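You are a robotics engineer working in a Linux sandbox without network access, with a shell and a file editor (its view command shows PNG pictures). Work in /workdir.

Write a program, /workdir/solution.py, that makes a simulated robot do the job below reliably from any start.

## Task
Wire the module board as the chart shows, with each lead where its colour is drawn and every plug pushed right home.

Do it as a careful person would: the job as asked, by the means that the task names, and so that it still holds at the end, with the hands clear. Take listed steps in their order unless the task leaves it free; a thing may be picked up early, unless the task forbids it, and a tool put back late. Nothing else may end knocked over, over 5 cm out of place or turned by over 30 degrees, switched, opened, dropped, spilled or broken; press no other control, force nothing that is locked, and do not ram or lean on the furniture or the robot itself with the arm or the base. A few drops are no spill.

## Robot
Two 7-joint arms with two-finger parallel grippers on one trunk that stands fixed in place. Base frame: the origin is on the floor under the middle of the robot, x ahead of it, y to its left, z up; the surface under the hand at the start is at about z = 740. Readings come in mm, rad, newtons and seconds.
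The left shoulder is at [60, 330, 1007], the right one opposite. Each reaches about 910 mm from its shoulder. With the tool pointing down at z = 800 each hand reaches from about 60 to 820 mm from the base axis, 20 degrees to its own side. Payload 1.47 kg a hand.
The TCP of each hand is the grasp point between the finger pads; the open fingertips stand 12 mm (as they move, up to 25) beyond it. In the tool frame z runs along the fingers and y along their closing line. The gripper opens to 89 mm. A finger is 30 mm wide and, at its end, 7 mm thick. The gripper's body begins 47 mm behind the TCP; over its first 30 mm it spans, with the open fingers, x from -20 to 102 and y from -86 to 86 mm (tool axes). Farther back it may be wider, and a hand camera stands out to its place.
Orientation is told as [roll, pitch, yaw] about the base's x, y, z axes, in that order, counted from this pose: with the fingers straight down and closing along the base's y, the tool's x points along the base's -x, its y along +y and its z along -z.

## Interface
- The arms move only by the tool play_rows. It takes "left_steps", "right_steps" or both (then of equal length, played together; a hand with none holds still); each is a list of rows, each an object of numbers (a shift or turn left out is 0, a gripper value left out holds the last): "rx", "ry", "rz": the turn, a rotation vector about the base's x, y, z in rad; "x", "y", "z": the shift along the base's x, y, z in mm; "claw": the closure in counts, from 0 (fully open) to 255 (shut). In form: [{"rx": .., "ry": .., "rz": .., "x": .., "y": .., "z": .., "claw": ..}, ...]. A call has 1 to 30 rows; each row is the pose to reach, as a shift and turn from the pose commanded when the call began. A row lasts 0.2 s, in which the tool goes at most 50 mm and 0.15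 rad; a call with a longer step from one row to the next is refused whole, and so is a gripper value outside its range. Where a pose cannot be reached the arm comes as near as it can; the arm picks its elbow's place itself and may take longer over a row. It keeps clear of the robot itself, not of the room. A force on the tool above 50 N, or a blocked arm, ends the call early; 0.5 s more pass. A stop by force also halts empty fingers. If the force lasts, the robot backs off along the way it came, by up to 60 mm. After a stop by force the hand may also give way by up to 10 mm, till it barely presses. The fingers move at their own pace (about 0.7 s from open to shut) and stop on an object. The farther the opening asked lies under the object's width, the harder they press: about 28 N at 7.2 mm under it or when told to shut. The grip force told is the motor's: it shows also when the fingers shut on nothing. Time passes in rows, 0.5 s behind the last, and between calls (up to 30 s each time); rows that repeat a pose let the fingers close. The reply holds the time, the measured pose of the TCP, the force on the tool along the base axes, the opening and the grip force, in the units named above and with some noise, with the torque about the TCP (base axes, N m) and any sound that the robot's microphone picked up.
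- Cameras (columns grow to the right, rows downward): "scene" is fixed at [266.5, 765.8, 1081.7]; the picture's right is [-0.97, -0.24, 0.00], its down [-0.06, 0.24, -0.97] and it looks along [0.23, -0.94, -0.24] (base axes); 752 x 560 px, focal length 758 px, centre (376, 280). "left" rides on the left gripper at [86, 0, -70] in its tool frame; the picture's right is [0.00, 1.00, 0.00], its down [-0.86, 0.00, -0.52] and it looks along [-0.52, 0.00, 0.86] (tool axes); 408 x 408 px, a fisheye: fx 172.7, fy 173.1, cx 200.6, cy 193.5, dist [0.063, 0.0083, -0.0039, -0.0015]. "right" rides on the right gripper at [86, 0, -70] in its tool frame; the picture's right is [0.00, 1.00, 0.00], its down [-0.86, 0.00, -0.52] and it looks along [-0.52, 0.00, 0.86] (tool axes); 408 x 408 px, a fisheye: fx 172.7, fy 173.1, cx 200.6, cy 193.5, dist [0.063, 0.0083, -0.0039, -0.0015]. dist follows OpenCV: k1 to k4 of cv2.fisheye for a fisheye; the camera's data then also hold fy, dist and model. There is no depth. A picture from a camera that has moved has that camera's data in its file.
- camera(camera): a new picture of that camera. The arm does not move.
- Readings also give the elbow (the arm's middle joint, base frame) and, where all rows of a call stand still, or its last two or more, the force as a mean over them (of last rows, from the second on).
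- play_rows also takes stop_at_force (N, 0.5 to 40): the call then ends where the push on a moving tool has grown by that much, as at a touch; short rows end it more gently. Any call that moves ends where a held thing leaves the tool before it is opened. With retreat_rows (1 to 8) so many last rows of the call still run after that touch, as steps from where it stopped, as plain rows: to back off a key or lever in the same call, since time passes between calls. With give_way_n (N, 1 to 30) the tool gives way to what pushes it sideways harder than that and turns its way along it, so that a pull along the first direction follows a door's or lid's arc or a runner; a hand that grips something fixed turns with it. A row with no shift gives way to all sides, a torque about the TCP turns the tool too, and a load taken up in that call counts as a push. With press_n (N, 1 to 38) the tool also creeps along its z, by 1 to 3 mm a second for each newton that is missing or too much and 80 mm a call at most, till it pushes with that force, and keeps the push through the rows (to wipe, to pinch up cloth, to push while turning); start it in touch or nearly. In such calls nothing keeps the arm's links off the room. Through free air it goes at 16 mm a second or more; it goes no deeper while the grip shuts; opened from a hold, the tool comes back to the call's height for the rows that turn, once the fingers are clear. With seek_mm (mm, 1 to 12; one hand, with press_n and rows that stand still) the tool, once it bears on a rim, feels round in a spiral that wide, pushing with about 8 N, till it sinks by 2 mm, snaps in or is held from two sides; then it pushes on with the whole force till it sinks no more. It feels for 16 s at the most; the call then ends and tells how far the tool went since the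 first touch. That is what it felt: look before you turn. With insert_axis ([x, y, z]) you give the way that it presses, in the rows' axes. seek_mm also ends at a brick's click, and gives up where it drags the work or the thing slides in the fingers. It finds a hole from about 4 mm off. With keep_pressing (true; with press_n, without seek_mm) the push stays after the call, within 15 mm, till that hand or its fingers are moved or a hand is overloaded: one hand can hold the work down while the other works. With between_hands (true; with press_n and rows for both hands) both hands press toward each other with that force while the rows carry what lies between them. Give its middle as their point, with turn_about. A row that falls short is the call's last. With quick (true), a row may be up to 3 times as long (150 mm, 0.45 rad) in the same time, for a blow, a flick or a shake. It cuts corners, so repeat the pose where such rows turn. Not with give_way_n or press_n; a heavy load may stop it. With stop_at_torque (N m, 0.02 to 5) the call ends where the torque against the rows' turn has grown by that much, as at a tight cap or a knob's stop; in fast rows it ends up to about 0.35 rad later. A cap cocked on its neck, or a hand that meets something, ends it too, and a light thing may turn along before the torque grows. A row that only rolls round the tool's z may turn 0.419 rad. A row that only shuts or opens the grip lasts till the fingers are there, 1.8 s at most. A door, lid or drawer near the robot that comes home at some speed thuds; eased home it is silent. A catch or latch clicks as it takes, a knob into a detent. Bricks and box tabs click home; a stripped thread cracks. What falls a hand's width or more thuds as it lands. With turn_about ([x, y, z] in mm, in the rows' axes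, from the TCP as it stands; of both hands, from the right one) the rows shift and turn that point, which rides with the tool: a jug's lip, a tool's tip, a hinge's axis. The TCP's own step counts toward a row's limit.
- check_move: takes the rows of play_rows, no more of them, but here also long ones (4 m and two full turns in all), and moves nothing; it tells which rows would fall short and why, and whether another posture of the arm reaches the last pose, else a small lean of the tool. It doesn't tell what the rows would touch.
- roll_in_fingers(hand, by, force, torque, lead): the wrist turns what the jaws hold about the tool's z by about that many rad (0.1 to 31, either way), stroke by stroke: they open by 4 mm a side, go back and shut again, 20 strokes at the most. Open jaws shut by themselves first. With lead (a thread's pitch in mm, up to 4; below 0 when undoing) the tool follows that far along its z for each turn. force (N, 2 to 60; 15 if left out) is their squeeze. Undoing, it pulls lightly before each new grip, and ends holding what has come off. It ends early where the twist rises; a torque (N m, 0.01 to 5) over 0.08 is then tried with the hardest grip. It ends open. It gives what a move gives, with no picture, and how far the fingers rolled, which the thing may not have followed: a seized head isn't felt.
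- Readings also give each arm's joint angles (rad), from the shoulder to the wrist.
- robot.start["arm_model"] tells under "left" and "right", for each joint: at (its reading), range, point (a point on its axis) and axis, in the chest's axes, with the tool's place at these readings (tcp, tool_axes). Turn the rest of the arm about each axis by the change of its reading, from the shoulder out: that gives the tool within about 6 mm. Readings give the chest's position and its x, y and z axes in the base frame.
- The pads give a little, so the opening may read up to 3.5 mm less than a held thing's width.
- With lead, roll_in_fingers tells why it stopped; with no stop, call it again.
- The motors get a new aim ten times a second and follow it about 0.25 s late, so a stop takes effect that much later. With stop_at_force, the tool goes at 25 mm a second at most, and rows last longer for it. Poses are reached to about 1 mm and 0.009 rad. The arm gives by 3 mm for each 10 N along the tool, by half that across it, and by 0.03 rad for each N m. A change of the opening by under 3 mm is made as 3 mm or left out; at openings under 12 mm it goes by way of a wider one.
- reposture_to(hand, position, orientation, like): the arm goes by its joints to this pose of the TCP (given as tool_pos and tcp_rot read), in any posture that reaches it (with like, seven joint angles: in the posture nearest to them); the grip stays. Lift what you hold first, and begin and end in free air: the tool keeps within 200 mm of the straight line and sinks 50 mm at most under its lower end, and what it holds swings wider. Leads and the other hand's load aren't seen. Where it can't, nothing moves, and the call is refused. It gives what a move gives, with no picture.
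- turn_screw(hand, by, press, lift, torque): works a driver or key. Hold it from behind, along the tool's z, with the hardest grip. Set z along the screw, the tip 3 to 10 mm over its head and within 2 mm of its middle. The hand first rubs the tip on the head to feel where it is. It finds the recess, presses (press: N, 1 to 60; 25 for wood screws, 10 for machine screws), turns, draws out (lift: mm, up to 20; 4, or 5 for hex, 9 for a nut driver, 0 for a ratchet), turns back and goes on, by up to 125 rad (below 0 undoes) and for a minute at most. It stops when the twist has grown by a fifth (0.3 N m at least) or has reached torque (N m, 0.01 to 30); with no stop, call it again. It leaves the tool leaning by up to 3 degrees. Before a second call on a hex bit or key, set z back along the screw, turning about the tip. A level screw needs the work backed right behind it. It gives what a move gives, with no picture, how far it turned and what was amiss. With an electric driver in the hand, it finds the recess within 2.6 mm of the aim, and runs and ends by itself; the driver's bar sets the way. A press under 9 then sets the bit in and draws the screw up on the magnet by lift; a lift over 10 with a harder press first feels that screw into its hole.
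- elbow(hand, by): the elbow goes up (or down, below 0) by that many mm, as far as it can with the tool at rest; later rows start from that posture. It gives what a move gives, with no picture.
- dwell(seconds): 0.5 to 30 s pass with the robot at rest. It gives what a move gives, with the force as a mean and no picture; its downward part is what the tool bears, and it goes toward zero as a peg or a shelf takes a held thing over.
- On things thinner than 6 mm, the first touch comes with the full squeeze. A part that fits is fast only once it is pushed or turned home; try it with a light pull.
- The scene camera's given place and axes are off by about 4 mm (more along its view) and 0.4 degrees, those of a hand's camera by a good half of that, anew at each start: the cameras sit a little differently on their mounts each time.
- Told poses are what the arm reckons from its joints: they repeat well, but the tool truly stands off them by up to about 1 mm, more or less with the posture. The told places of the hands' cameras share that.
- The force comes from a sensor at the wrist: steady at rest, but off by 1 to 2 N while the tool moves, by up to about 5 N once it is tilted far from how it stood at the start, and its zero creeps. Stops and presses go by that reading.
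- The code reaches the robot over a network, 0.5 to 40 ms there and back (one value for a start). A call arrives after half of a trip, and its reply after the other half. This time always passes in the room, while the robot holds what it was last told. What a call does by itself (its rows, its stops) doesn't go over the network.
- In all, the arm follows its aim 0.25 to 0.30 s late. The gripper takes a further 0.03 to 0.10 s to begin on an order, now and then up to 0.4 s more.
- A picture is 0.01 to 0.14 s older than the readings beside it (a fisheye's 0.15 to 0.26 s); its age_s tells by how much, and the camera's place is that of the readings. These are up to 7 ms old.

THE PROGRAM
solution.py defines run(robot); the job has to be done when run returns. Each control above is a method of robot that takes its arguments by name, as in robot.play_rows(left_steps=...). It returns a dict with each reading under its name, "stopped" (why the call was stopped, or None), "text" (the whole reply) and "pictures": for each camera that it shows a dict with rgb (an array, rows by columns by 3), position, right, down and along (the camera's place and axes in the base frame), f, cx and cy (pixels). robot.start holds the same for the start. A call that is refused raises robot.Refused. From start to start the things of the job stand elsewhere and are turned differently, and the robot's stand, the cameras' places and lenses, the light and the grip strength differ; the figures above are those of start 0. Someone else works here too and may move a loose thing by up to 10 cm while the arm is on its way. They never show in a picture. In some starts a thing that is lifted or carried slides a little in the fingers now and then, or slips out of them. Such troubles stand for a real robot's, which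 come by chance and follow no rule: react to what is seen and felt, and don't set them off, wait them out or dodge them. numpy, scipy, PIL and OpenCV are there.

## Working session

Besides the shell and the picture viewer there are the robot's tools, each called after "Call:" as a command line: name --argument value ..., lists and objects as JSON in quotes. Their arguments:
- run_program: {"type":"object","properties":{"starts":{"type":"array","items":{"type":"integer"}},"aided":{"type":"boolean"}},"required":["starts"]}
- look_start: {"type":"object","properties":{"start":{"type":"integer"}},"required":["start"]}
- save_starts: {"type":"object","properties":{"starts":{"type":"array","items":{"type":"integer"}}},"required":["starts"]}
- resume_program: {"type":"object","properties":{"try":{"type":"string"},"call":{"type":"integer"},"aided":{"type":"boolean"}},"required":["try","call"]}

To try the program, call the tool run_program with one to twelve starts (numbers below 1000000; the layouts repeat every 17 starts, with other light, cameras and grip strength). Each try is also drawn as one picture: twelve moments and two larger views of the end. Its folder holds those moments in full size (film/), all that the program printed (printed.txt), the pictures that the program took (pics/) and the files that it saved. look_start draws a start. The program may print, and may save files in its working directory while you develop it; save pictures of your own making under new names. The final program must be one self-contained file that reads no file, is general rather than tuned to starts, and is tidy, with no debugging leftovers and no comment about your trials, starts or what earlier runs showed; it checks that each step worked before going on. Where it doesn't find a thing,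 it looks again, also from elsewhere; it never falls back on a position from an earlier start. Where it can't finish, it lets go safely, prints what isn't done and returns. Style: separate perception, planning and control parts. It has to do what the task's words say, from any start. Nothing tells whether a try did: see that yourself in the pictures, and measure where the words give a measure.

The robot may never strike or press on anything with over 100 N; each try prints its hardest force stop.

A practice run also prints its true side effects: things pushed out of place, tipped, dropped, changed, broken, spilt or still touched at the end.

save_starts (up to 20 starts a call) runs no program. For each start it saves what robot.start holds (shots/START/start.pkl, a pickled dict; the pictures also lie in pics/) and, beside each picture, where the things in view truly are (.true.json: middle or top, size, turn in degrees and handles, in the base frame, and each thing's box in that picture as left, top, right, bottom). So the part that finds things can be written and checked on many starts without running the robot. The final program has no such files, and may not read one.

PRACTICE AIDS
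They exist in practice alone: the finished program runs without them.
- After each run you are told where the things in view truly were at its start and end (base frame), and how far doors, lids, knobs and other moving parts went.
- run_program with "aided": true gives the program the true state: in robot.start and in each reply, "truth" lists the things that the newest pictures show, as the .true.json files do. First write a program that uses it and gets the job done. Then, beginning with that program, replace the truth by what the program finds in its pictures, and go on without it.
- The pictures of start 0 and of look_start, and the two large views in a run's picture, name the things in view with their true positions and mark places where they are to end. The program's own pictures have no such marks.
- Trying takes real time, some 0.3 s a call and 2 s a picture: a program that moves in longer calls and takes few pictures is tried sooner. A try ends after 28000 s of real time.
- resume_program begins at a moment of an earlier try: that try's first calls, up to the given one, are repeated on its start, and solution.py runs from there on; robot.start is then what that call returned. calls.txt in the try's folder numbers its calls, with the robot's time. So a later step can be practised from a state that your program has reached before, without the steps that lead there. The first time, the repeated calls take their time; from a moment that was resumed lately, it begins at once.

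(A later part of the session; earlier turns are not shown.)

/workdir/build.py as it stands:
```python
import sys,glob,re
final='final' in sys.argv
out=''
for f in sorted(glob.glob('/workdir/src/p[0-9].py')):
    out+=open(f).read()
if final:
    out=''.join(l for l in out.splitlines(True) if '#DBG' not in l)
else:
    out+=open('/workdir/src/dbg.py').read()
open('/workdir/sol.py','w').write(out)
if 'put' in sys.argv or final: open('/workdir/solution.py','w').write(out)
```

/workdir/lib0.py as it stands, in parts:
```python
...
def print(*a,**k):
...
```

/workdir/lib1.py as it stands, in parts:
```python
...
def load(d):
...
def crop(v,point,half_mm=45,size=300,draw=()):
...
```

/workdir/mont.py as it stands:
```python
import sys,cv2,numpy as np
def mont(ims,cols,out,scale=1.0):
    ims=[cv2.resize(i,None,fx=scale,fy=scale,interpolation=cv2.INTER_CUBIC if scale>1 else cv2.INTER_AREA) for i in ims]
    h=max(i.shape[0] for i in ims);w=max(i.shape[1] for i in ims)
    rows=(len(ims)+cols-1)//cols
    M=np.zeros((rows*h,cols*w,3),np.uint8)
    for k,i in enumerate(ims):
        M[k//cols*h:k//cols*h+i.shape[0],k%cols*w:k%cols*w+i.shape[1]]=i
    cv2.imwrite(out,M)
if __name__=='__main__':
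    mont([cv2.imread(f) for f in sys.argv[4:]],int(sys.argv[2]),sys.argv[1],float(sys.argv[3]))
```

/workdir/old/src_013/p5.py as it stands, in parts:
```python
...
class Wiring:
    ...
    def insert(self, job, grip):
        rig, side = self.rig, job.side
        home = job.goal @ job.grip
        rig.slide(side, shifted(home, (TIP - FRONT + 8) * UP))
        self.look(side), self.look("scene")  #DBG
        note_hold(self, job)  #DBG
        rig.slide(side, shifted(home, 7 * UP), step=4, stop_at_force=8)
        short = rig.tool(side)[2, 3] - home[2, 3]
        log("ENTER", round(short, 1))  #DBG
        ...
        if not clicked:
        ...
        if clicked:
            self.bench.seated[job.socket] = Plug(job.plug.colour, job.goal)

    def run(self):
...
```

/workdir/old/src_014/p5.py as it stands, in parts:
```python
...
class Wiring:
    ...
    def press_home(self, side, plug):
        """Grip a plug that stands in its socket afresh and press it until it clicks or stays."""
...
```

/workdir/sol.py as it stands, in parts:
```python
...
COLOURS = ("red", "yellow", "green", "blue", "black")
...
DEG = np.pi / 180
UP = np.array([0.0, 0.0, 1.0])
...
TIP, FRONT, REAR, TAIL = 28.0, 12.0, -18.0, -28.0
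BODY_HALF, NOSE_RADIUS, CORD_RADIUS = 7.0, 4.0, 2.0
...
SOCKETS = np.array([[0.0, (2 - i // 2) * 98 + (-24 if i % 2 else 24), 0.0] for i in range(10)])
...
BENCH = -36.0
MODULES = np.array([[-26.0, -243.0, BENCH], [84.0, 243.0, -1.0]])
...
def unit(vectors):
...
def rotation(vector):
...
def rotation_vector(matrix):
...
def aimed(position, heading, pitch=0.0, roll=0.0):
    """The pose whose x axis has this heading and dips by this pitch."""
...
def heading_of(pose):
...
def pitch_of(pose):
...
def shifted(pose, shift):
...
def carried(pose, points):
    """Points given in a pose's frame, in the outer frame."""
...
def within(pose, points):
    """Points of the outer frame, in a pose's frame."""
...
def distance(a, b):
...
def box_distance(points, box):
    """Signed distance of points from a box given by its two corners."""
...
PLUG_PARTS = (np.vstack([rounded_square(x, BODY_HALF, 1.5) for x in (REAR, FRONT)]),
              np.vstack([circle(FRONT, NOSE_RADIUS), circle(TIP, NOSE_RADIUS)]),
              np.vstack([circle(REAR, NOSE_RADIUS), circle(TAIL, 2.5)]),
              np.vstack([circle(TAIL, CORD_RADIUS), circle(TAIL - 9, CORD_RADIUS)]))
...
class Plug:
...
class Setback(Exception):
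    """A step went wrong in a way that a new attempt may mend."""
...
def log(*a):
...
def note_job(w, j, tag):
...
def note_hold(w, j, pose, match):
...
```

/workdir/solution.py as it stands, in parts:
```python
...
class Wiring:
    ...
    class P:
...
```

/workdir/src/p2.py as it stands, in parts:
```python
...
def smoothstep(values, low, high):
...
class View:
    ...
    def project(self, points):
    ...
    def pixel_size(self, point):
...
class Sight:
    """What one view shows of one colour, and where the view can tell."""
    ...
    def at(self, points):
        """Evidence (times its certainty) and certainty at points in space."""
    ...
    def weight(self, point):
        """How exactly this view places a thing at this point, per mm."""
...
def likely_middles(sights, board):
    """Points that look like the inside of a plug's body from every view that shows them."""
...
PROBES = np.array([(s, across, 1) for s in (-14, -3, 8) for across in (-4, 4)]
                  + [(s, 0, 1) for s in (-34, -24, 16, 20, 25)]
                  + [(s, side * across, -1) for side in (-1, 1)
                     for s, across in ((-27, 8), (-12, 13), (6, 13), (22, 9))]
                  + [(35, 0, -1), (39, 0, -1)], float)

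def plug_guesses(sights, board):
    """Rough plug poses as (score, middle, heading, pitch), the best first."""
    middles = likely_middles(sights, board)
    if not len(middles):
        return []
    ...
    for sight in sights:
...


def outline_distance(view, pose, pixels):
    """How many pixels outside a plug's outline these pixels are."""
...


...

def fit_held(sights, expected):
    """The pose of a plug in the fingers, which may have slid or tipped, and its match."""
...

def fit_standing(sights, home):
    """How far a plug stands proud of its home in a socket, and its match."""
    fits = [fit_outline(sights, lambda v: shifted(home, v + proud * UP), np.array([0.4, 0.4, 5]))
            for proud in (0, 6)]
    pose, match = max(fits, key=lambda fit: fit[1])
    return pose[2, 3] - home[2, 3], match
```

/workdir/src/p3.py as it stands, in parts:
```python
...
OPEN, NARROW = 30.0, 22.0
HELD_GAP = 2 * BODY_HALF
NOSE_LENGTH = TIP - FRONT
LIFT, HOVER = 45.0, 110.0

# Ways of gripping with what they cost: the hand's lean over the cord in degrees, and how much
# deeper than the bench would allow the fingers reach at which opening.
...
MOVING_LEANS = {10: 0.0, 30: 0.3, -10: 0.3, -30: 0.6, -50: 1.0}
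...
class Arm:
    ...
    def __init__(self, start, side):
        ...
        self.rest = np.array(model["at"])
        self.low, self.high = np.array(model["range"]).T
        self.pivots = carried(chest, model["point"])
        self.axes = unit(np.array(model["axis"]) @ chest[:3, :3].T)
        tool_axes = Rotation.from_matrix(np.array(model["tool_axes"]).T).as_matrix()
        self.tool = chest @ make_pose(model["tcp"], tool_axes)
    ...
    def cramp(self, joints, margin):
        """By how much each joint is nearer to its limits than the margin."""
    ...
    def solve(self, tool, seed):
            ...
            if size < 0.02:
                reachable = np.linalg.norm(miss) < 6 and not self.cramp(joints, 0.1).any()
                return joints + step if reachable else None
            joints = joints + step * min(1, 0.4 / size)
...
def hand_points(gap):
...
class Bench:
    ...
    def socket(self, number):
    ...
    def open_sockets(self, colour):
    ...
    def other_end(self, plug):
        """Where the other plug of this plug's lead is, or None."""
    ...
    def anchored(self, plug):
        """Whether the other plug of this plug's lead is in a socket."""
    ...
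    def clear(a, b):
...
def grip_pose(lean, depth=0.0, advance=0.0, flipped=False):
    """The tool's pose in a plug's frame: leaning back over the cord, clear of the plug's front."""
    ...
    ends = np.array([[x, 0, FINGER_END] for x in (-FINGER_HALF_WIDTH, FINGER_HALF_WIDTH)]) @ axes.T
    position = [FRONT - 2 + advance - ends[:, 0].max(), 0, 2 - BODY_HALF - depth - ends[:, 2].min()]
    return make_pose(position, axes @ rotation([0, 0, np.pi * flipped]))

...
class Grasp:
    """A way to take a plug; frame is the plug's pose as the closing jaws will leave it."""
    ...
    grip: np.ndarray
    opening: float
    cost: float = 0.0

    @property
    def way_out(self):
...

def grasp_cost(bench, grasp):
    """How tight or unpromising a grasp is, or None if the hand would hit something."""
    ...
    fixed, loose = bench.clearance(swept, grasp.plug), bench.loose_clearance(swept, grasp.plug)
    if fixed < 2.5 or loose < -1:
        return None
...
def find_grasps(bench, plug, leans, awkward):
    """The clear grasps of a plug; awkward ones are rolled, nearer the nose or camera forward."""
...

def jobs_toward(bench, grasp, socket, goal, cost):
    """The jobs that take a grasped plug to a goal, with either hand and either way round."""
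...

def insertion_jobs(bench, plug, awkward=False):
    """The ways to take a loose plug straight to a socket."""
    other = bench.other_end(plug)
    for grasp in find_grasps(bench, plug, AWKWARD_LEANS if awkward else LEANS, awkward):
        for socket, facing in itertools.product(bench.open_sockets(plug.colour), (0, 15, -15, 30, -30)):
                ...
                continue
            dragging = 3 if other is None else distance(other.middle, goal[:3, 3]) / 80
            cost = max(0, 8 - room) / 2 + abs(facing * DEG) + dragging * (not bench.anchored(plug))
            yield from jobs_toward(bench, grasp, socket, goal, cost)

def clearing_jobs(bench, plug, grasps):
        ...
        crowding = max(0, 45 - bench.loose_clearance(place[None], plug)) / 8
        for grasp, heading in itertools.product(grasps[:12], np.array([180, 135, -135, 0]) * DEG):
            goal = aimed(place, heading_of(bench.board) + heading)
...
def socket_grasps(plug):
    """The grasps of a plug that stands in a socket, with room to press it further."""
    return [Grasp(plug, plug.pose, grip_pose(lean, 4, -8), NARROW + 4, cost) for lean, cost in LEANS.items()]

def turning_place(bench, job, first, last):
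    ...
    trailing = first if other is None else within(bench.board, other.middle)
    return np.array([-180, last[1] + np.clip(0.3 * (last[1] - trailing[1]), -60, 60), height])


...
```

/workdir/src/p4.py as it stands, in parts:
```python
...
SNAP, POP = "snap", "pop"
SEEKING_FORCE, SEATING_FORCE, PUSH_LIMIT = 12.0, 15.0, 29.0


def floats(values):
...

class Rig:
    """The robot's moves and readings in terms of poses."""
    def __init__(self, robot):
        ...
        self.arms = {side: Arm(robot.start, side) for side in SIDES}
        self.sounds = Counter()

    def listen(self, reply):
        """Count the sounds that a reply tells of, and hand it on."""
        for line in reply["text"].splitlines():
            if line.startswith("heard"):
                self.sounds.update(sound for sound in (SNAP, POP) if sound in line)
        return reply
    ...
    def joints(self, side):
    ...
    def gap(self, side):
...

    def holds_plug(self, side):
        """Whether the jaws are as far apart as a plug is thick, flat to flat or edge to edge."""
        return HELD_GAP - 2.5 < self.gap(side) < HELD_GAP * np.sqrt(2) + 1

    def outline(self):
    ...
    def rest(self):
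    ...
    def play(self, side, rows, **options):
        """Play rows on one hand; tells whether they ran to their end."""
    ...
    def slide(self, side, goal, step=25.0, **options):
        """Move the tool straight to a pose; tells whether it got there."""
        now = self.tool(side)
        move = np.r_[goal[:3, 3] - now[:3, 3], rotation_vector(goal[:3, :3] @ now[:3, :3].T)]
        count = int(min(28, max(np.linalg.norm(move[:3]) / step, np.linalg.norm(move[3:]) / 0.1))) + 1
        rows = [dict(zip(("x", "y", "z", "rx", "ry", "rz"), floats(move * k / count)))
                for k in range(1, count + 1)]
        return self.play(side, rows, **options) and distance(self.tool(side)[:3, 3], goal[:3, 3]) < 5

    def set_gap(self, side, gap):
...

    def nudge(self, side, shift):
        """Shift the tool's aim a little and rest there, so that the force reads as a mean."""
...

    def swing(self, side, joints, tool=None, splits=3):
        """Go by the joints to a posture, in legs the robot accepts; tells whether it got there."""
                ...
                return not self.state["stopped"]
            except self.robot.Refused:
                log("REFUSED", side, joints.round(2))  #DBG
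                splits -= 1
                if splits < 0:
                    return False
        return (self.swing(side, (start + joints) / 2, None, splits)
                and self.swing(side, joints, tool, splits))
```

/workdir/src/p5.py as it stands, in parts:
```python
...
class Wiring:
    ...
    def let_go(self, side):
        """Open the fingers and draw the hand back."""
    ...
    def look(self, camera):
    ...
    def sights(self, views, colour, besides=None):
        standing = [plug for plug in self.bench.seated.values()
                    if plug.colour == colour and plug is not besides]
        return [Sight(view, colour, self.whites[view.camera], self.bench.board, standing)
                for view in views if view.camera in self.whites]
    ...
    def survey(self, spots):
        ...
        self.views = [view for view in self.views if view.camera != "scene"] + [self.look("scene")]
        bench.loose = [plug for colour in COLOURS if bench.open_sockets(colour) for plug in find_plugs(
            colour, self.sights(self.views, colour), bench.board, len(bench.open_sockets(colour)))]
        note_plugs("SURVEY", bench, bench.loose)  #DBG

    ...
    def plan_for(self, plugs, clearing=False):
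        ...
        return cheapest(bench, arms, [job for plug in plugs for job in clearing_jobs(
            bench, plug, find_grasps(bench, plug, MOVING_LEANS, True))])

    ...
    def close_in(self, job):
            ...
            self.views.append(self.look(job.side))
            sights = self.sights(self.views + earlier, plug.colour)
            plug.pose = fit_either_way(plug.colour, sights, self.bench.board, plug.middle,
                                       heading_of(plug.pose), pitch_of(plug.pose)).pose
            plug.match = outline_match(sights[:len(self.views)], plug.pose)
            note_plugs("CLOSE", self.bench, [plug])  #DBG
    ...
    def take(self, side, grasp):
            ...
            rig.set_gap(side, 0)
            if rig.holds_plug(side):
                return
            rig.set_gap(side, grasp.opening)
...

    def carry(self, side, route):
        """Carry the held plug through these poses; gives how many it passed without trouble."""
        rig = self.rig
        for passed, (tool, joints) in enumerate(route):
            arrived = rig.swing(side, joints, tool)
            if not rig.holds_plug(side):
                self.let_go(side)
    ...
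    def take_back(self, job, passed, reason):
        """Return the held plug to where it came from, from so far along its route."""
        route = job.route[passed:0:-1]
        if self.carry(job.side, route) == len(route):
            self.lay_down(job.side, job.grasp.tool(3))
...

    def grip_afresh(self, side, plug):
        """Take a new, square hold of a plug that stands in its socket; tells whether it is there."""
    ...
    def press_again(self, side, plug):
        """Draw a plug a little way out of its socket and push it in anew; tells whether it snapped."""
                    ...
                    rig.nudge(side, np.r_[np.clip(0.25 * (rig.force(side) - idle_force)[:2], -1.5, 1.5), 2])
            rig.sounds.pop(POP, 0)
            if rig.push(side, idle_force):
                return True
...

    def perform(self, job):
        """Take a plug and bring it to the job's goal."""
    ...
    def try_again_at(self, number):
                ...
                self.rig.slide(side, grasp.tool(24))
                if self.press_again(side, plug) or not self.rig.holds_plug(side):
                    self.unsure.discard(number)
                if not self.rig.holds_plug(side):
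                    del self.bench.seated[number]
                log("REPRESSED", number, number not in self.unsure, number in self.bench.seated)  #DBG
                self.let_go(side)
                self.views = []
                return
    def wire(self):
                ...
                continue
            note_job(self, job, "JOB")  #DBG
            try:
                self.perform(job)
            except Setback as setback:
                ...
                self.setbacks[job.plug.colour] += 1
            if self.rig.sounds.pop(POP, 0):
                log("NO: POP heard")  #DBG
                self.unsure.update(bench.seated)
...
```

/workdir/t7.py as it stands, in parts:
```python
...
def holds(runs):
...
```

View /workdir/v/m.png

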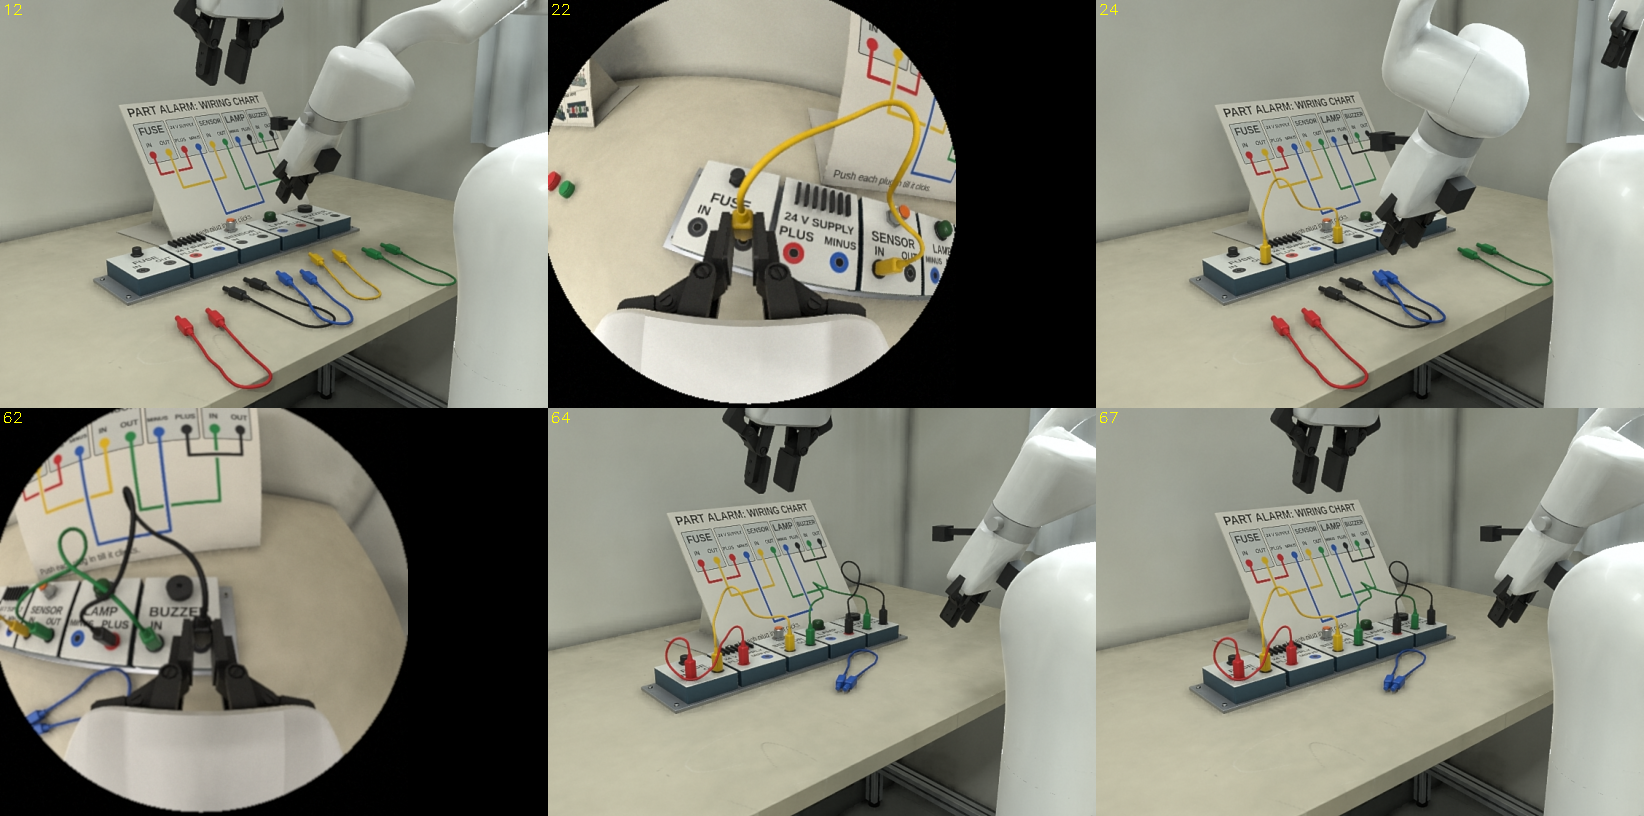

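```bash
cd /workdir && python3 - <<'E'
p='/workdir/src/p4.py'; s=open(p).read()
s=s.replace('''SEEKING_FORCE, SEATING_FORCE, PUSH_LIMIT = 12.0, 15.0, 29.0
''','''SEEKING_FORCE, SEATING_FORCE = 12.0, 15.0
# The steps of a push: the force, and how many degrees the plug is rocked forward and sideways.
PUSH_STEPS = ((10, 0, 0), (14, 0, 0), (17, 0, 0), (19, 0, 0), (20, 0.5, 0), (20, 2, 0), (20, 4, 0),
              (20, 1, 2), (20, 1, -2), (20, -2, 0), (24, 0, 0), (26, 2, 0), (26, 4, 0), (26, 6, 0))
''')
s=s.replace("self.sounds = Counter()","self.sounds = []")
s=s.replace('''        """Count the sounds that a reply tells of, and hand it on."""''','''        """Note the sounds that a reply tells of, and hand it on."""''')
s=s.replace('''self.sounds.update(sound for sound in (SNAP, POP) if sound in line)''','''self.sounds += [sound for sound in (SNAP, POP) if sound in line]''')
a=s.index('    def nudge('); b=s.index('    def swing(')
s=s[:a]+'''    def nudge(self, side, shift, turn=np.zeros(3)):
        """Change the tool's aim a little and rest there, so that the force reads as a mean."""
        return self.play(side, [as_row(np.r_[shift, turn])] * 3)

    def seek(self, side):
        """Feel for the hole below the held plug; tells whether the nose sank in."""
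        return not self.play(side, [{}] * 7, press_n=SEEKING_FORCE, insert_axis=[0, 0, -1], seek_mm=6)

    def push(self, side, mouth, idle_force, latched, lean=0.0):
        """Push the held plug into the socket at this mouth, and ease off; tells whether it is latched.

        A plug latches only when it stands straight, so the hand is kept from bending back under the
        load, yields to side forces, and rocks the plug if no snap comes.
        """
        start, aim = self.tool(side), np.zeros(6)
        forward = unit(np.cross(UP, start[:3, 2]))
        sideways = np.cross(forward, UP)
        for wanted, *rocking in PUSH_STEPS:
            tool, force = self.tool(side), self.force(side) - idle_force
            if latched and force[2] > SEATING_FORCE or np.hypot(*force[:2]) > 20:
                break
            if not latched or not aim.any():
                axes = rotation(((lean + rocking[0]) * forward + rocking[1] * sideways) * DEG) @ start[:3, :3]
            turn = rotation_vector(axes @ tool[:3, :3].T)
            shift = (np.r_[np.clip(0.25 * force[:2], -1.5, 1.5), np.clip((force[2] - wanted) / 1.4, -4, 3)]
                     + np.cross(turn, tool[:3, 3] - mouth))
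            heard = len(self.sounds)
            if not self.nudge(side, shift, turn):
                return False
            aim += np.r_[shift, turn]
            latched = latched or SNAP in self.sounds[heard:]
        self.play(side, [as_row(share * (move_between(start, self.tool(side)) - aim))
                         for share in (0.3, 0.6, 0.9, 0.9, 0.9)])
        return latched

    def loosen(self, side, idle_force):
        """Draw the held plug a little way out of its socket."""
        start, heard = self.tool(side)[2, 3], len(self.sounds)
        for _ in range(10):
            if self.tool(side)[2, 3] < start + 2.5:
                self.nudge(side, np.r_[np.clip(0.25 * (self.force(side) - idle_force)[:2], -1.5, 1.5), 2])
        del self.sounds[heard:]

    def is_caught(self, side):
        """Whether the held plug resists being moved to either side, as it does in a socket."""
        across, forces = self.tool(side)[:3, 1], []
        for shift in (4, -8, 4):
            self.nudge(side, shift * across)
            forces.append(self.force(side) @ across)
        return forces[1] - forces[0] > 4

'''+s[b:]
s=s.replace('''class Rig:''','''def as_row(move):
    return dict(zip(("x", "y", "z", "rx", "ry", "rz"), floats(move)))


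def move_between(start, goal):
    return np.r_[goal[:3, 3] - start[:3, 3], rotation_vector(goal[:3, :3] @ start[:3, :3].T)]


class Rig:''')
s=s.replace('''        now = self.tool(side)
        move = np.r_[goal[:3, 3] - now[:3, 3], rotation_vector(goal[:3, :3] @ now[:3, :3].T)]
''','''        move = move_between(self.tool(side), goal)
''')
s=s.replace('''        rows = [dict(zip(("x", "y", "z", "rx", "ry", "rz"), floats(move * k / count)))
                for k in range(1, count + 1)]
''','''        rows = [as_row(move * k / count) for k in range(1, count + 1)]
''')
s=s.replace('''    def holds_plug(self, side):
        """Whether the jaws are as far apart as a plug is thick, flat to flat or edge to edge."""
        return HELD_GAP - 2.5 < self.gap(side) < HELD_GAP * np.sqrt(2) + 1
''','''    def holds(self, side, width=HELD_GAP):
        """Whether the jaws hold a thing of this width, flat to flat or edge to edge."""
        return width - 2.5 < self.gap(side) < width * np.sqrt(2) + 1
''')
s=s.replace('''            except self.robot.Refused:
                log("REFUSED", side, joints.round(2))  #DBG
                splits -= 1
                if splits < 0:
                    return False
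''','''            except self.robot.Refused:
                log("  refused", side, joints.round(2), traceback.format_exc()[-160:].strip())  #DBG
                splits -= 1
                if splits < 0:
                    log("REFUSED", joints.round(1))  #DBG
                    arm.refused.append(joints)
                    return False
''')
open(p,'w').write(s)

p='/workdir/src/p3.py'; s=open(p).read()
s=s.replace('''        self.low, self.high = np.array(model["range"]).T
''','''        self.low, self.high = np.array(model["range"]).T
        self.high[3] = min(self.high[3], TIGHTEST_ELBOW)
        self.refused = []
''')
s=s.replace('''LIFT, HOVER = 45.0, 110.0
''','''LIFT, HOVER = 45.0, 110.0
TIGHTEST_ELBOW = 2.92
''')
s=s.replace('''                reachable = np.linalg.norm(miss) < 6 and not self.cramp(joints, 0.1).any()
''','''                reachable = (np.linalg.norm(miss) < 6 and not self.cramp(joints, 0.1).any()
                             and all(np.abs(joints - other).max() > 0.2 for other in self.refused))
''')
s=s.replace('''    position = [FRONT - 2 + advance - ends[:, 0].max(), 0, 2 - BODY_HALF - depth - ends[:, 2].min()]
''','''    position = [FRONT - 3 - 0.3 * depth + advance - ends[:, 0].max(), 0,
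                2 - BODY_HALF - depth - ends[:, 2].min()]
''')
s=s.replace('''    opening: float
    cost: float = 0.0
''','''    opening: float
    cost: float = 0.0
    width: float = HELD_GAP
''')
s=s.replace("def grasp_cost(bench, grasp):","def grasp_cost(bench, grasp, wedging=1.0):")
s=s.replace("if fixed < 2.5 or loose < -1:","if fixed < 2.5 or loose < -wedging:")
s=s.replace('''def jobs_toward(''','''def nose_grasps(bench, plug):
    """The grasps of a plug's nose, for which a finger may wedge a neighbour aside."""
    frame = aimed(plug.middle, heading_of(plug.pose), pitch_of(plug.pose))
    nose = aimed(carried(frame, [FRONT + 10, 0, 0]), heading_of(frame))
    grasps = []
    for lean, flipped, opening in itertools.product((0, 10), (False, True), (13, 20)):
        tool = nose @ shifted(grip_pose(lean, 0, 13 + 0.2 * lean, flipped), [0, 0, 1])
        sunk = bench.board[2, 3] + BENCH + 2 - carried(tool, hand_points(opening))[:, 2].min()
        grasp = Grasp(plug, frame, np.linalg.inv(frame) @ shifted(tool, max(0, sunk) * UP), opening,
                      width=2 * NOSE_RADIUS)
        tightness = grasp_cost(bench, grasp, wedging=4.0)
        if tightness is not None:
            grasps.append(replace(grasp, cost=4 + 0.5 * tightness + 0.5 * flipped + 0.5 * (opening < 20)))
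    return grasps


def jobs_toward(''')
s=s.replace('''            dragging = 3 if other is None else distance(other.middle, goal[:3, 3]) / 80
            cost = max(0, 8 - room) / 2 + abs(facing * DEG) + dragging * (not bench.anchored(plug))
''','''            cost = max(0, 8 - room) / 2 + abs(facing * DEG) + dragging_cost(bench, plug, socket)
''')
s=s.replace('''    """The ways to take a loose plug straight to a socket."""
    other = bench.other_end(plug)
''','''    """The ways to take a loose plug straight to a socket."""
''')
s=s.replace('''def insertion_jobs(''','''def dragging_cost(bench, plug, socket):
    """How far a lead is dragged when its first plug goes to a socket, and past how many others."""
    if bench.anchored(plug):
        return 0.0
    other = bench.other_end(plug)
    ys = [SOCKETS[socket, 1]] + [within(bench.board, end.middle)[1] for end in (plug, other or plug)]
    passed = np.array([within(bench.board, loose.middle)[1] for loose in bench.loose
                       if loose.colour != plug.colour])
    depth = np.minimum(passed - min(ys), max(ys) - passed)
    return (2 if other is None else 0) + abs(ys[2] - ys[0]) / 100 + smoothstep(depth, -70, 0).sum()


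def insertion_jobs(''')
s=s.replace('''    return np.array([-180, last[1] + np.clip(0.3 * (last[1] - trailing[1]), -60, 60), height])
''','''    overshoot = np.clip(0.3 * (last[1] - trailing[1]), -60, 60)
    return np.array([np.clip(470 - bench.board[0, 3], -180, -140), last[1] + overshoot, height])
''')
s=s.replace("grip_pose(lean, 4, -8), NARROW + 4","grip_pose(lean, 5, -5), NARROW + 4")
s=s.replace('''        for grasp, heading in itertools.product(grasps[:12], np.array([180, 135, -135, 0]) * DEG):''','''        for grasp, heading in itertools.product(sorted(grasps, key=lambda grasp: grasp.cost)[:12],
                                                np.array([180, 135, -135, 0]) * DEG):''')
open(p,'w').write(s)

p='/workdir/src/p5.py'; s=open(p).read()
a=s.index('    def grip_afresh('); b=s.index('    def perform(')
s=s[:a]+'''    def press_home(self, side, number, latched):
        """Take a fresh, square hold of the plug in a socket and push it to the bottom."""
        rig, bench = self.rig, self.bench
        grasp = socket_grasps(bench.seated[number])[0]
        self.unsure.add(number)
        for _ in range(4):
            rig.set_gap(side, grasp.opening)
            rig.slide(side, grasp.tool(), step=5, stop_at_force=10)
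            rig.rest()
            idle_force = rig.force(side)
            rig.set_gap(side, 0)
            if not rig.holds(side):
                log("NO PLUG in", number)  #DBG
                del bench.seated[number]
                break
            if not latched:
                rig.loosen(side, idle_force)
            was_latched, latched = latched, rig.push(side, bench.socket(number), idle_force, latched)
            log("  TAMPED", was_latched, latched, (rig.tool(side)[:3, 3] - grasp.tool()[:3, 3]).round(1))  #DBG
            if was_latched and latched:
                self.unsure.remove(number)
                break
        self.let_go(side)

    def plug_in(self, job):
        """Take the held plug from just over its socket right home."""
        rig, bench, side, home = self.rig, self.bench, job.side, job.route[-1][0]
        self.look(side), note_hold(self, job, rig.tool(side) @ np.linalg.inv(job.grasp.grip), 0)  #DBG
        rig.rest()
        idle_force = rig.force(side)
        rig.slide(side, shifted(home, (NOSE_LENGTH + 1.5) * UP), step=4, stop_at_force=6)
        found = rig.holds(side) and rig.seek(side)
        latched = found and rig.push(side, bench.socket(job.socket), idle_force, False, lean=1.5)
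        log("PRESSED", latched, found, (rig.tool(side)[:3, 3] - home[:3, 3]).round(1))  #DBG
        if not latched and not (found and rig.is_caught(side)):
            rig.slide(side, job.route[-2][0], step=6)
            self.take_back(job, len(job.route) - 2, "the plug did not find its socket")
        bench.seated[job.socket] = Plug(job.plug.colour, job.goal)
        self.press_home(side, job.socket, latched)
        if job.socket not in bench.seated:
            raise Setback("the plug did not stay in its socket")

'''+s[b:]
s=s.replace('''                if self.press_again(side, plug) or not self.rig.holds_plug(side):
                    self.unsure.discard(number)
                if not self.rig.holds_plug(side):
                    del self.bench.seated[number]
                log("REPRESSED", number, number not in self.unsure, number in self.bench.seated)  #DBG
                self.let_go(side)
''','''                self.press_home(side, number, False)
                log("REPRESSED", number, number not in self.unsure, number in self.bench.seated)  #DBG
''')
s=s.replace('''            if self.rig.sounds.pop(POP, 0):
''','''            if POP in self.rig.sounds:
''')
s=s.replace('''            note_job(self, job, "JOB")  #DBG
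''','''            note_job(self, job, "JOB")  #DBG
            self.rig.sounds.clear()
''')
s=s.replace("            rig.sounds.pop(POP, 0)\n","            rig.sounds.clear()\n")
s=s.replace("if rig.holds_plug(side):\n                return","if rig.holds(side, grasp.width):\n                return")
s=s.replace('''    def carry(self, side, route):
        """Carry the held plug through these poses; gives how many it passed without trouble."""
        rig = self.rig
''','''    def carry(self, job, route):
        """Carry the held plug through these poses; gives how many it passed without trouble."""
        rig, side = self.rig, job.side
''')
s=s.replace("if not rig.holds_plug(side):","if not rig.holds(side, job.grasp.width):")
s=s.replace("self.carry(job.side, route)","self.carry(job, route)")
s=s.replace('''            bench, plug, find_grasps(bench, plug, MOVING_LEANS, True))])''','''            bench, plug, find_grasps(bench, plug, MOVING_LEANS, True) + nose_grasps(bench, plug))])''')
s=s.replace('''        standing = [plug for plug in self.bench.seated.values()
                    if plug.colour == colour and plug is not besides]
        return [Sight(view, colour, self.whites[view.camera], self.bench.board, standing)''','''        """The evidence of a colour in these views, but for the known plugs other than one."""
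        known = [plug for plug in [*self.bench.seated.values(), *self.bench.loose]
                 if plug.colour == colour and plug is not besides]
        return [Sight(view, colour, self.whites[view.camera], self.bench.board, known)''')
s=s.replace('''        bench.loose = [plug for colour in COLOURS if bench.open_sockets(colour) for plug in find_plugs(
            colour, self.sights(self.views, colour), bench.board, len(bench.open_sockets(colour)))]
''','''        bench.loose = []
        for colour in COLOURS:
            if count := len(bench.open_sockets(colour)):
                bench.loose += find_plugs(colour, self.sights(self.views, colour), bench.board, count)
''')
s=s.replace("self.sights(self.views + earlier, plug.colour)","self.sights(self.views + earlier, plug.colour, plug)")
s=s.replace('''        bench.seated[job.socket] = Plug(job.plug.colour, job.goal)
''','''        bench.loose.remove(job.plug)
        bench.seated[job.socket] = Plug(job.plug.colour, job.goal)
''')
open(p,'w').write(s)

p='/workdir/src/p2.py'; s=open(p).read()
a=s.index('def outline_distance('); b=s.index('def fit_held(')
s=s[:a]+'''def outline_distance(view, poses, pixels):
    """How many pixels outside the outline of some plugs these pixels are."""
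    nearest = np.inf
    for pose, part in itertools.product(poses, PLUG_PARTS):
        corners = view.project(carried(pose, part))
        corners = corners[cv2.convexHull(corners.astype(np.float32), returnPoints=False).ravel()]
        outward = unit(np.roll(corners, -1, axis=0) - corners)[:, ::-1] * [1, -1]
        nearest = np.minimum(nearest, (pixels @ outward.T - (corners * outward).sum(axis=1)).max(axis=1))
    return nearest


class Patch:
    """The pixels of a sight around some plugs, for comparing them with the plugs' outline."""

    def __init__(self, sight, poses):
        view = self.view = sight.view
        middle = poses[0][:3, 3]
        margin = 1.5 + 4 / view.pixel_size(middle)
        corners = view.project(np.vstack([carried(pose, np.vstack(PLUG_PARTS[:3])) for pose in poses]))
        low = np.clip(corners.min(axis=0) - margin, 0, view.shape[::-1]).astype(int)
        high = np.clip(corners.max(axis=0) + margin + 1, 0, view.shape[::-1]).astype(int)
        pixels = np.mgrid[low[0]:high[0], low[1]:high[1]].reshape(2, -1).T
        near = outline_distance(view, poses, pixels) < margin
        known = sight.known[pixels[:, 1], pixels[:, 0]] > 0
        self.pixels = pixels[near & known]
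        self.value = sight.value[self.pixels[:, 1], self.pixels[:, 0]]
        self.shown = len(self.pixels) / max(1, near.sum())
        self.trust = sight.weight(middle)
        self.scale = 0.25 * view.pixel_size(middle) ** 1.5 * self.trust

    def outline(self, poses):
        return 0.5 - 0.5 * np.tanh(outline_distance(self.view, poses, self.pixels) / 1.1)

    def misses(self, poses):
        return self.scale * (self.outline(poses) - self.value)

    def match(self, poses):
        outline = self.outline(poses)
        common = np.minimum(outline, self.value).sum()
        return common / (outline.sum() + 0.5 * (self.value.sum() - common) + 1e-6)


def patches_around(sights, poses):
    return [patch for patch in (Patch(sight, poses) for sight in sights) if patch.shown > 0.15]


def outline_match(sights, poses):
    """How well plugs in these poses agree with the sights, from 0 to 1."""
    patches = patches_around(sights, poses)
    trust = [patch.trust * patch.shown for patch in patches]
    return np.dot(trust, [patch.match(poses) for patch in patches]) / (sum(trust) + 0.03)


def fit_outline(sights, poses_of, spread):
    """Fit poses_of(values) to the sights, each value being about zero within its spread."""
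    scaled = np.zeros(len(spread))
    for _ in range(2):
        patches = patches_around(sights, poses_of(scaled * spread))

        def misses(trial):
            poses = poses_of(trial * spread)
            return np.concatenate([patch.misses(poses) for patch in patches] + [trial])

        scaled = least_squares(misses, scaled, ftol=2e-3, max_nfev=10).x
    poses = poses_of(scaled * spread)
    return poses, outline_match(sights, poses)


def fit_lying(sights, poses):
    """Fit plugs that lie flat by sliding and turning them."""
    return fit_outline(sights, lambda values: [pose @ aimed([x, y, 0], turn) for pose, (x, y, turn)
                                               in zip(poses, values.reshape(-1, 3))],
                       np.tile([8, 8, 0.4], len(poses)))


def fit_plug(sights, board, middle, heading, pitch):
    """The plug pose near a guess that fits the sights best, and how well it matches them."""
    (pose,), match = fit_outline(
        sights, lambda v: [aimed(middle + v[:3], heading + v[3], pitch + v[4], v[5])],
        np.array([8, 8, 4, 0.4, 0.2, 0.15]))
    resting = board[2, 3] + BENCH + BODY_HALF
    if pose[2, 3] - resting + 0.5 * TIP * abs(pose[2, 0]) < 3:
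        (pose,), match = fit_lying(sights, [aimed(np.r_[pose[:2, 3], resting], heading_of(pose))])
    return pose, match


def oddness(board, pose):
    """How much less credible a pose is for floating in the air or having its nose up."""
    x, _, height = within(board, pose[:3, 3])
    floating = height - BENCH - BODY_HALF - TIP * abs(pose[2, 0]) if x < MODULES[0, 0] - 20 else 0
    return 0.12 * smoothstep(floating, 8, 25) + 0.06 * smoothstep(pose[2, 0], 0.05, 0.2)


def fit_either_way(colour, sights, board, middle, heading, pitch):
    """The better of the fits with the nose at the one end or at the other."""
    ahead = fit_plug(sights, board, middle, heading, pitch)
    pose = ahead[0]
    behind = fit_plug(sights, board, carried(pose, [FRONT + REAR, 0, 0]),
                      heading_of(pose) + np.pi, abs(pitch_of(pose)) * (pitch_of(pose) < 0))
    return max((Plug(colour, pose, match - oddness(board, pose)) for pose, match in (ahead, behind)),
               key=lambda plug: plug.match)


def find_touching(colour, sights, board, middles):
    """Two plugs that lie flat against each other, in the cluster that these points lie in."""
    resting = middles[np.abs(within(board, middles)[:, 2] - BENCH - BODY_HALF) < 1]
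    if not len(resting):
        return []
    grid = np.mgrid[-30:31:3, -30:31:3, 0:1].reshape(3, -1).T
    poses = np.array([aimed(resting[0] + offset, heading) for offset in grid
                      for heading in np.arange(0, 360, 12) * DEG])
    inside = PROBES[PROBES[:, 2] > 0, :2]
    points = poses[:, None, :3, 3] + inside @ poses[:, :3, :2].transpose(0, 2, 1)
    score = sum(sight.weight(resting[0]) * (sight.at(points) * [[[2]], [[-1]]]).sum(axis=(0, 2))
                for sight in sights)
    poses = poses[np.argsort(-score)[:200]]
    patches = patches_around(sights, poses)
    if not patches:
        return []
    outlines = np.array([np.concatenate([patch.scale * patch.outline([pose]) for patch in patches])
                         for pose in poses])
    overlap = outlines @ outlines.T
    alone = overlap.diagonal() - 2 * outlines @ np.concatenate([p.scale * p.value for p in patches])
    misfit = alone + alone[:, None] + 1.2 * overlap
    misfit[distance(poses[:, None, :3, 3], poses[:, :3, 3]) < 11] = np.inf
    pair, match = fit_lying(sights, poses[list(np.unravel_index(misfit.argmin(), misfit.shape))])
    apart = distance(pair[0][:3, 3], pair[1][:3, 3]) > 11
    return [Plug(colour, pose, match) for pose in pair if apart]


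def find_plugs(colour, sights, board, count):
    """Up to so many loose plugs of a colour, the surest first."""
    middles = likely_middles(sights, board)
    guesses, plugs = plug_guesses(sights, board, middles), []
    for _ in range(count + 2):
        if not guesses or guesses[0][0] < 0.3 or sum(p.match > 0.75 for p in plugs) >= count:
            break
        _, middle, heading, pitch = guesses[0]
        plug = fit_either_way(colour, sights, board, middle, heading, pitch)
        if plug.match > 0.55 and all(distance(plug.middle, p.middle) > 11 for p in plugs):
            plugs.append(plug)
        taken = np.array([[REAR - 4, -10, -14], [FRONT + 6, 10, 14]])
        guesses = [guess for guess in guesses if distance(guess[1], middle) > 8
                   and box_distance(within(plug.pose, guess[1]), taken) > 0]
    plugs = sorted(plugs, key=lambda plug: -plug.match)[:count]
    if count == 2 and (len(plugs) < 2 or plugs[1].match < 0.72
                       or distance(plugs[0].middle, plugs[1].middle) < 30):
        pair = find_touching(colour, sights, board, middles)
        if pair and pair[0].match > max([0.7] + [plug.match - 0.02 for plug in plugs]):
            return pair
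    return plugs


'''+s[s.index('def fit_standing('):]
s=s.replace('''def plug_guesses(sights, board):
    """Rough plug poses as (score, middle, heading, pitch), the best first."""
    middles = likely_middles(sights, board)
''','''def plug_guesses(sights, board, middles):
    """Rough plug poses as (score, middle, heading, pitch), the best first."""
''')
s=s.replace('''lambda v: shifted(home, v + proud * UP), np.array([0.4, 0.4, 5]))''','''lambda v: [shifted(home, v + proud * UP)], np.array([0.4, 0.4, 5]))''')
s=s.replace('''    pose, match = max(fits, key=lambda fit: fit[1])
    return pose[2, 3] - home''','''    (pose,), match = max(fits, key=lambda fit: fit[1])
    return pose[2, 3] - home''')
open(p,'w').write(s)
p='/workdir/src/p5.py'; s=open(p).read()
s=s.replace("outline_match(sights[:len(self.views)], plug.pose)","outline_match(sights[:len(self.views)], [plug.pose])")
open(p,'w').write(s)
E
python3 build.py; cat lib1.py; grep -n "holds_plug" src/*.py
```

```text
import sys,pickle,glob,cv2,numpy as np
sys.path.insert(0,'/workdir')
import sol as S
from mont import mont
class FakeRobot:
    def __init__(s,start): s.start=start
def load(d):
    board,mounts,whites,start=pickle.load(open(d+'/state.pkl','rb'))
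    rig=S.Rig(FakeRobot(start))
    def view(n):
        c,p,st,T=pickle.load(open(f'{d}/v{int(n):03d}.pkl','rb')); p=dict(p); p['rgb']=cv2.imdecode(p['rgb'],1)
        rig.state=st; v=S.View(c,p,rig.outline()); v.remount(mounts[c]); v.truth=T; v.state=st
        return v
    return board,mounts,whites,rig,view
def crop(v,point,half_mm=45,size=300,draw=()):
    c=v.project(np.array(point)); h=half_mm/v.pixel_size(np.array(point)); k=size/2/h
    M=np.array([[k,0,size/2-k*c[0]],[0,k,size/2-k*c[1]]])
    im=cv2.warpAffine(v.rgb.astype(np.uint8),M,(size,size),flags=cv2.INTER_CUBIC)[...,::-1].copy()
    for pts,col in draw:
        px=v.project(pts)*k+M[:,2]
        cv2.polylines(im,[(cv2.convexHull(px.astype(np.float32))*8).round().astype(np.int32)],True,col,1,cv2.LINE_AA,3)
    return im
```

```bash
cd /workdir && cat > t9.py <<'E'
# t9.py run colour count pics... : find plugs offline, show fit, plan
from lib1 import *
import time
d=sys.argv[1]; colour=sys.argv[2]; count=int(sys.argv[3])
board,mounts,whites,rig,view=load(d)
ims=[]
for grp in sys.argv[4:]:
    vs=[view(n) for n in grp.split(',')]
    sights=[S.Sight(v,colour,whites[v.camera],board) for v in vs]
    t=time.time(); P=S.find_plugs(colour,sights,board,count)
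    T=[q for v in vs for q in (v.truth or []) if q['name']==colour+' plug']
    print(grp,[v.camera for v in vs],'%.1fs'%(time.time()-t))
    for p in P:
        q=min(T,key=lambda q:S.distance(q['centre'],p.middle)) if T else None
        print('  ',S.within(board,p.middle).round(),'h%.0f p%.0f m%.2f'%(S.heading_of(p.pose)/S.DEG,S.pitch_of(p.pose)/S.DEG,p.match),(p.middle-q['centre']).round(1) if q else '',q and (q.get('turn'),q.get('tilt')))
    if P:
        for v in vs[:2]: ims.append(crop(v,P[0].middle,55,260,[(S.carried(p.pose,part),(0,255,255)) for p in P for part in S.PLUG_PARTS[:3]]))
mont([i[...,::-1] for i in ims],6,'v/m.png',1)
E
grep -E "PIC|^JOB" runs/016_start1/log.txt | awk '/PIC/{printf "%s%s ",$2,substr($3,1,1)} /JOB/{printf "| "}' | cut -c1-400; echo; python3 t9.py runs/016_start1 blue 2 23,24 63,64 66,67 83,85,84 68,69,66,67
```

```text
1l 2r 3s 4l 5l 6l 7l 8r 9r 10r 11r 12s 13r 14s | 15l 16l 17l 18l 19s | 20l 21l 22l 23l 24s | 25l 26l 27l 28s | 29l 30l 31l 32l 33s | 34l 35l 36l 37s | 38l 39l 40l 41l 42s | 43r 44r 45r 46r 47s | 48l 49l 50l 51l 52s | 53l 54l 55l 56l 57s 58l 59s | 60r 61r 62r 63r 64s | 65r 66r 67s | 68l 69l 70l 71s | 72r 73r 74s 75r 76s 77l 78r 79r 80r 81s | 82l 83l 84l 85s | 86l 87l 88s | 89r 90r 91r 92s | 93r 94r

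23,24 ['left', 'scene'] 1.8s
   [-121.   31.  -29.] h-22 p-0 m0.87 [-0.6 -1.1  0.1] (None, 90)
   [-125.   17.  -29.] h-12 p-0 m0.87 [ 0.1 -0.5  0.1] (None, 90)
63,64 ['right', 'scene'] 1.8s
   [-116.    7.  -29.] h126 p-0 m0.86 [ 0.2 -1.6  0.1] (None, 90)
   [-129.   -0.  -29.] h114 p-0 m0.86 [ 1.3 -0.5  0.1] (None, 90)
66,67 ['right', 'scene'] 1.9s
   [-116.    7.  -29.] h126 p-0 m0.85 [ 0.1 -1.6  0.1] (None, 90)
   [-129.   -0.  -29.] h114 p-0 m0.85 [ 1.2 -0.6  0.1] (None, 90)
83,85,84 ['left', 'scene', 'left'] 3.8s
   [-129.    1.  -29.] h116 p-0 m0.83 [1.3 0.3 0.1] (None, 90)
   [-116.    8.  -29.] h128 p-0 m0.83 [ 0.5 -1.1  0.1] (None, 90)
68,69,66,67 ['left', 'left', 'right', 'scene'] 4.6s
   [-128.    0.  -29.] h115 p-0 m0.86 [ 2.  -0.2  0.1] (None, 90)
   [-115.    7.  -29.] h126 p-0 m0.86 [ 1.3 -1.   0.1] (None, 90)
```

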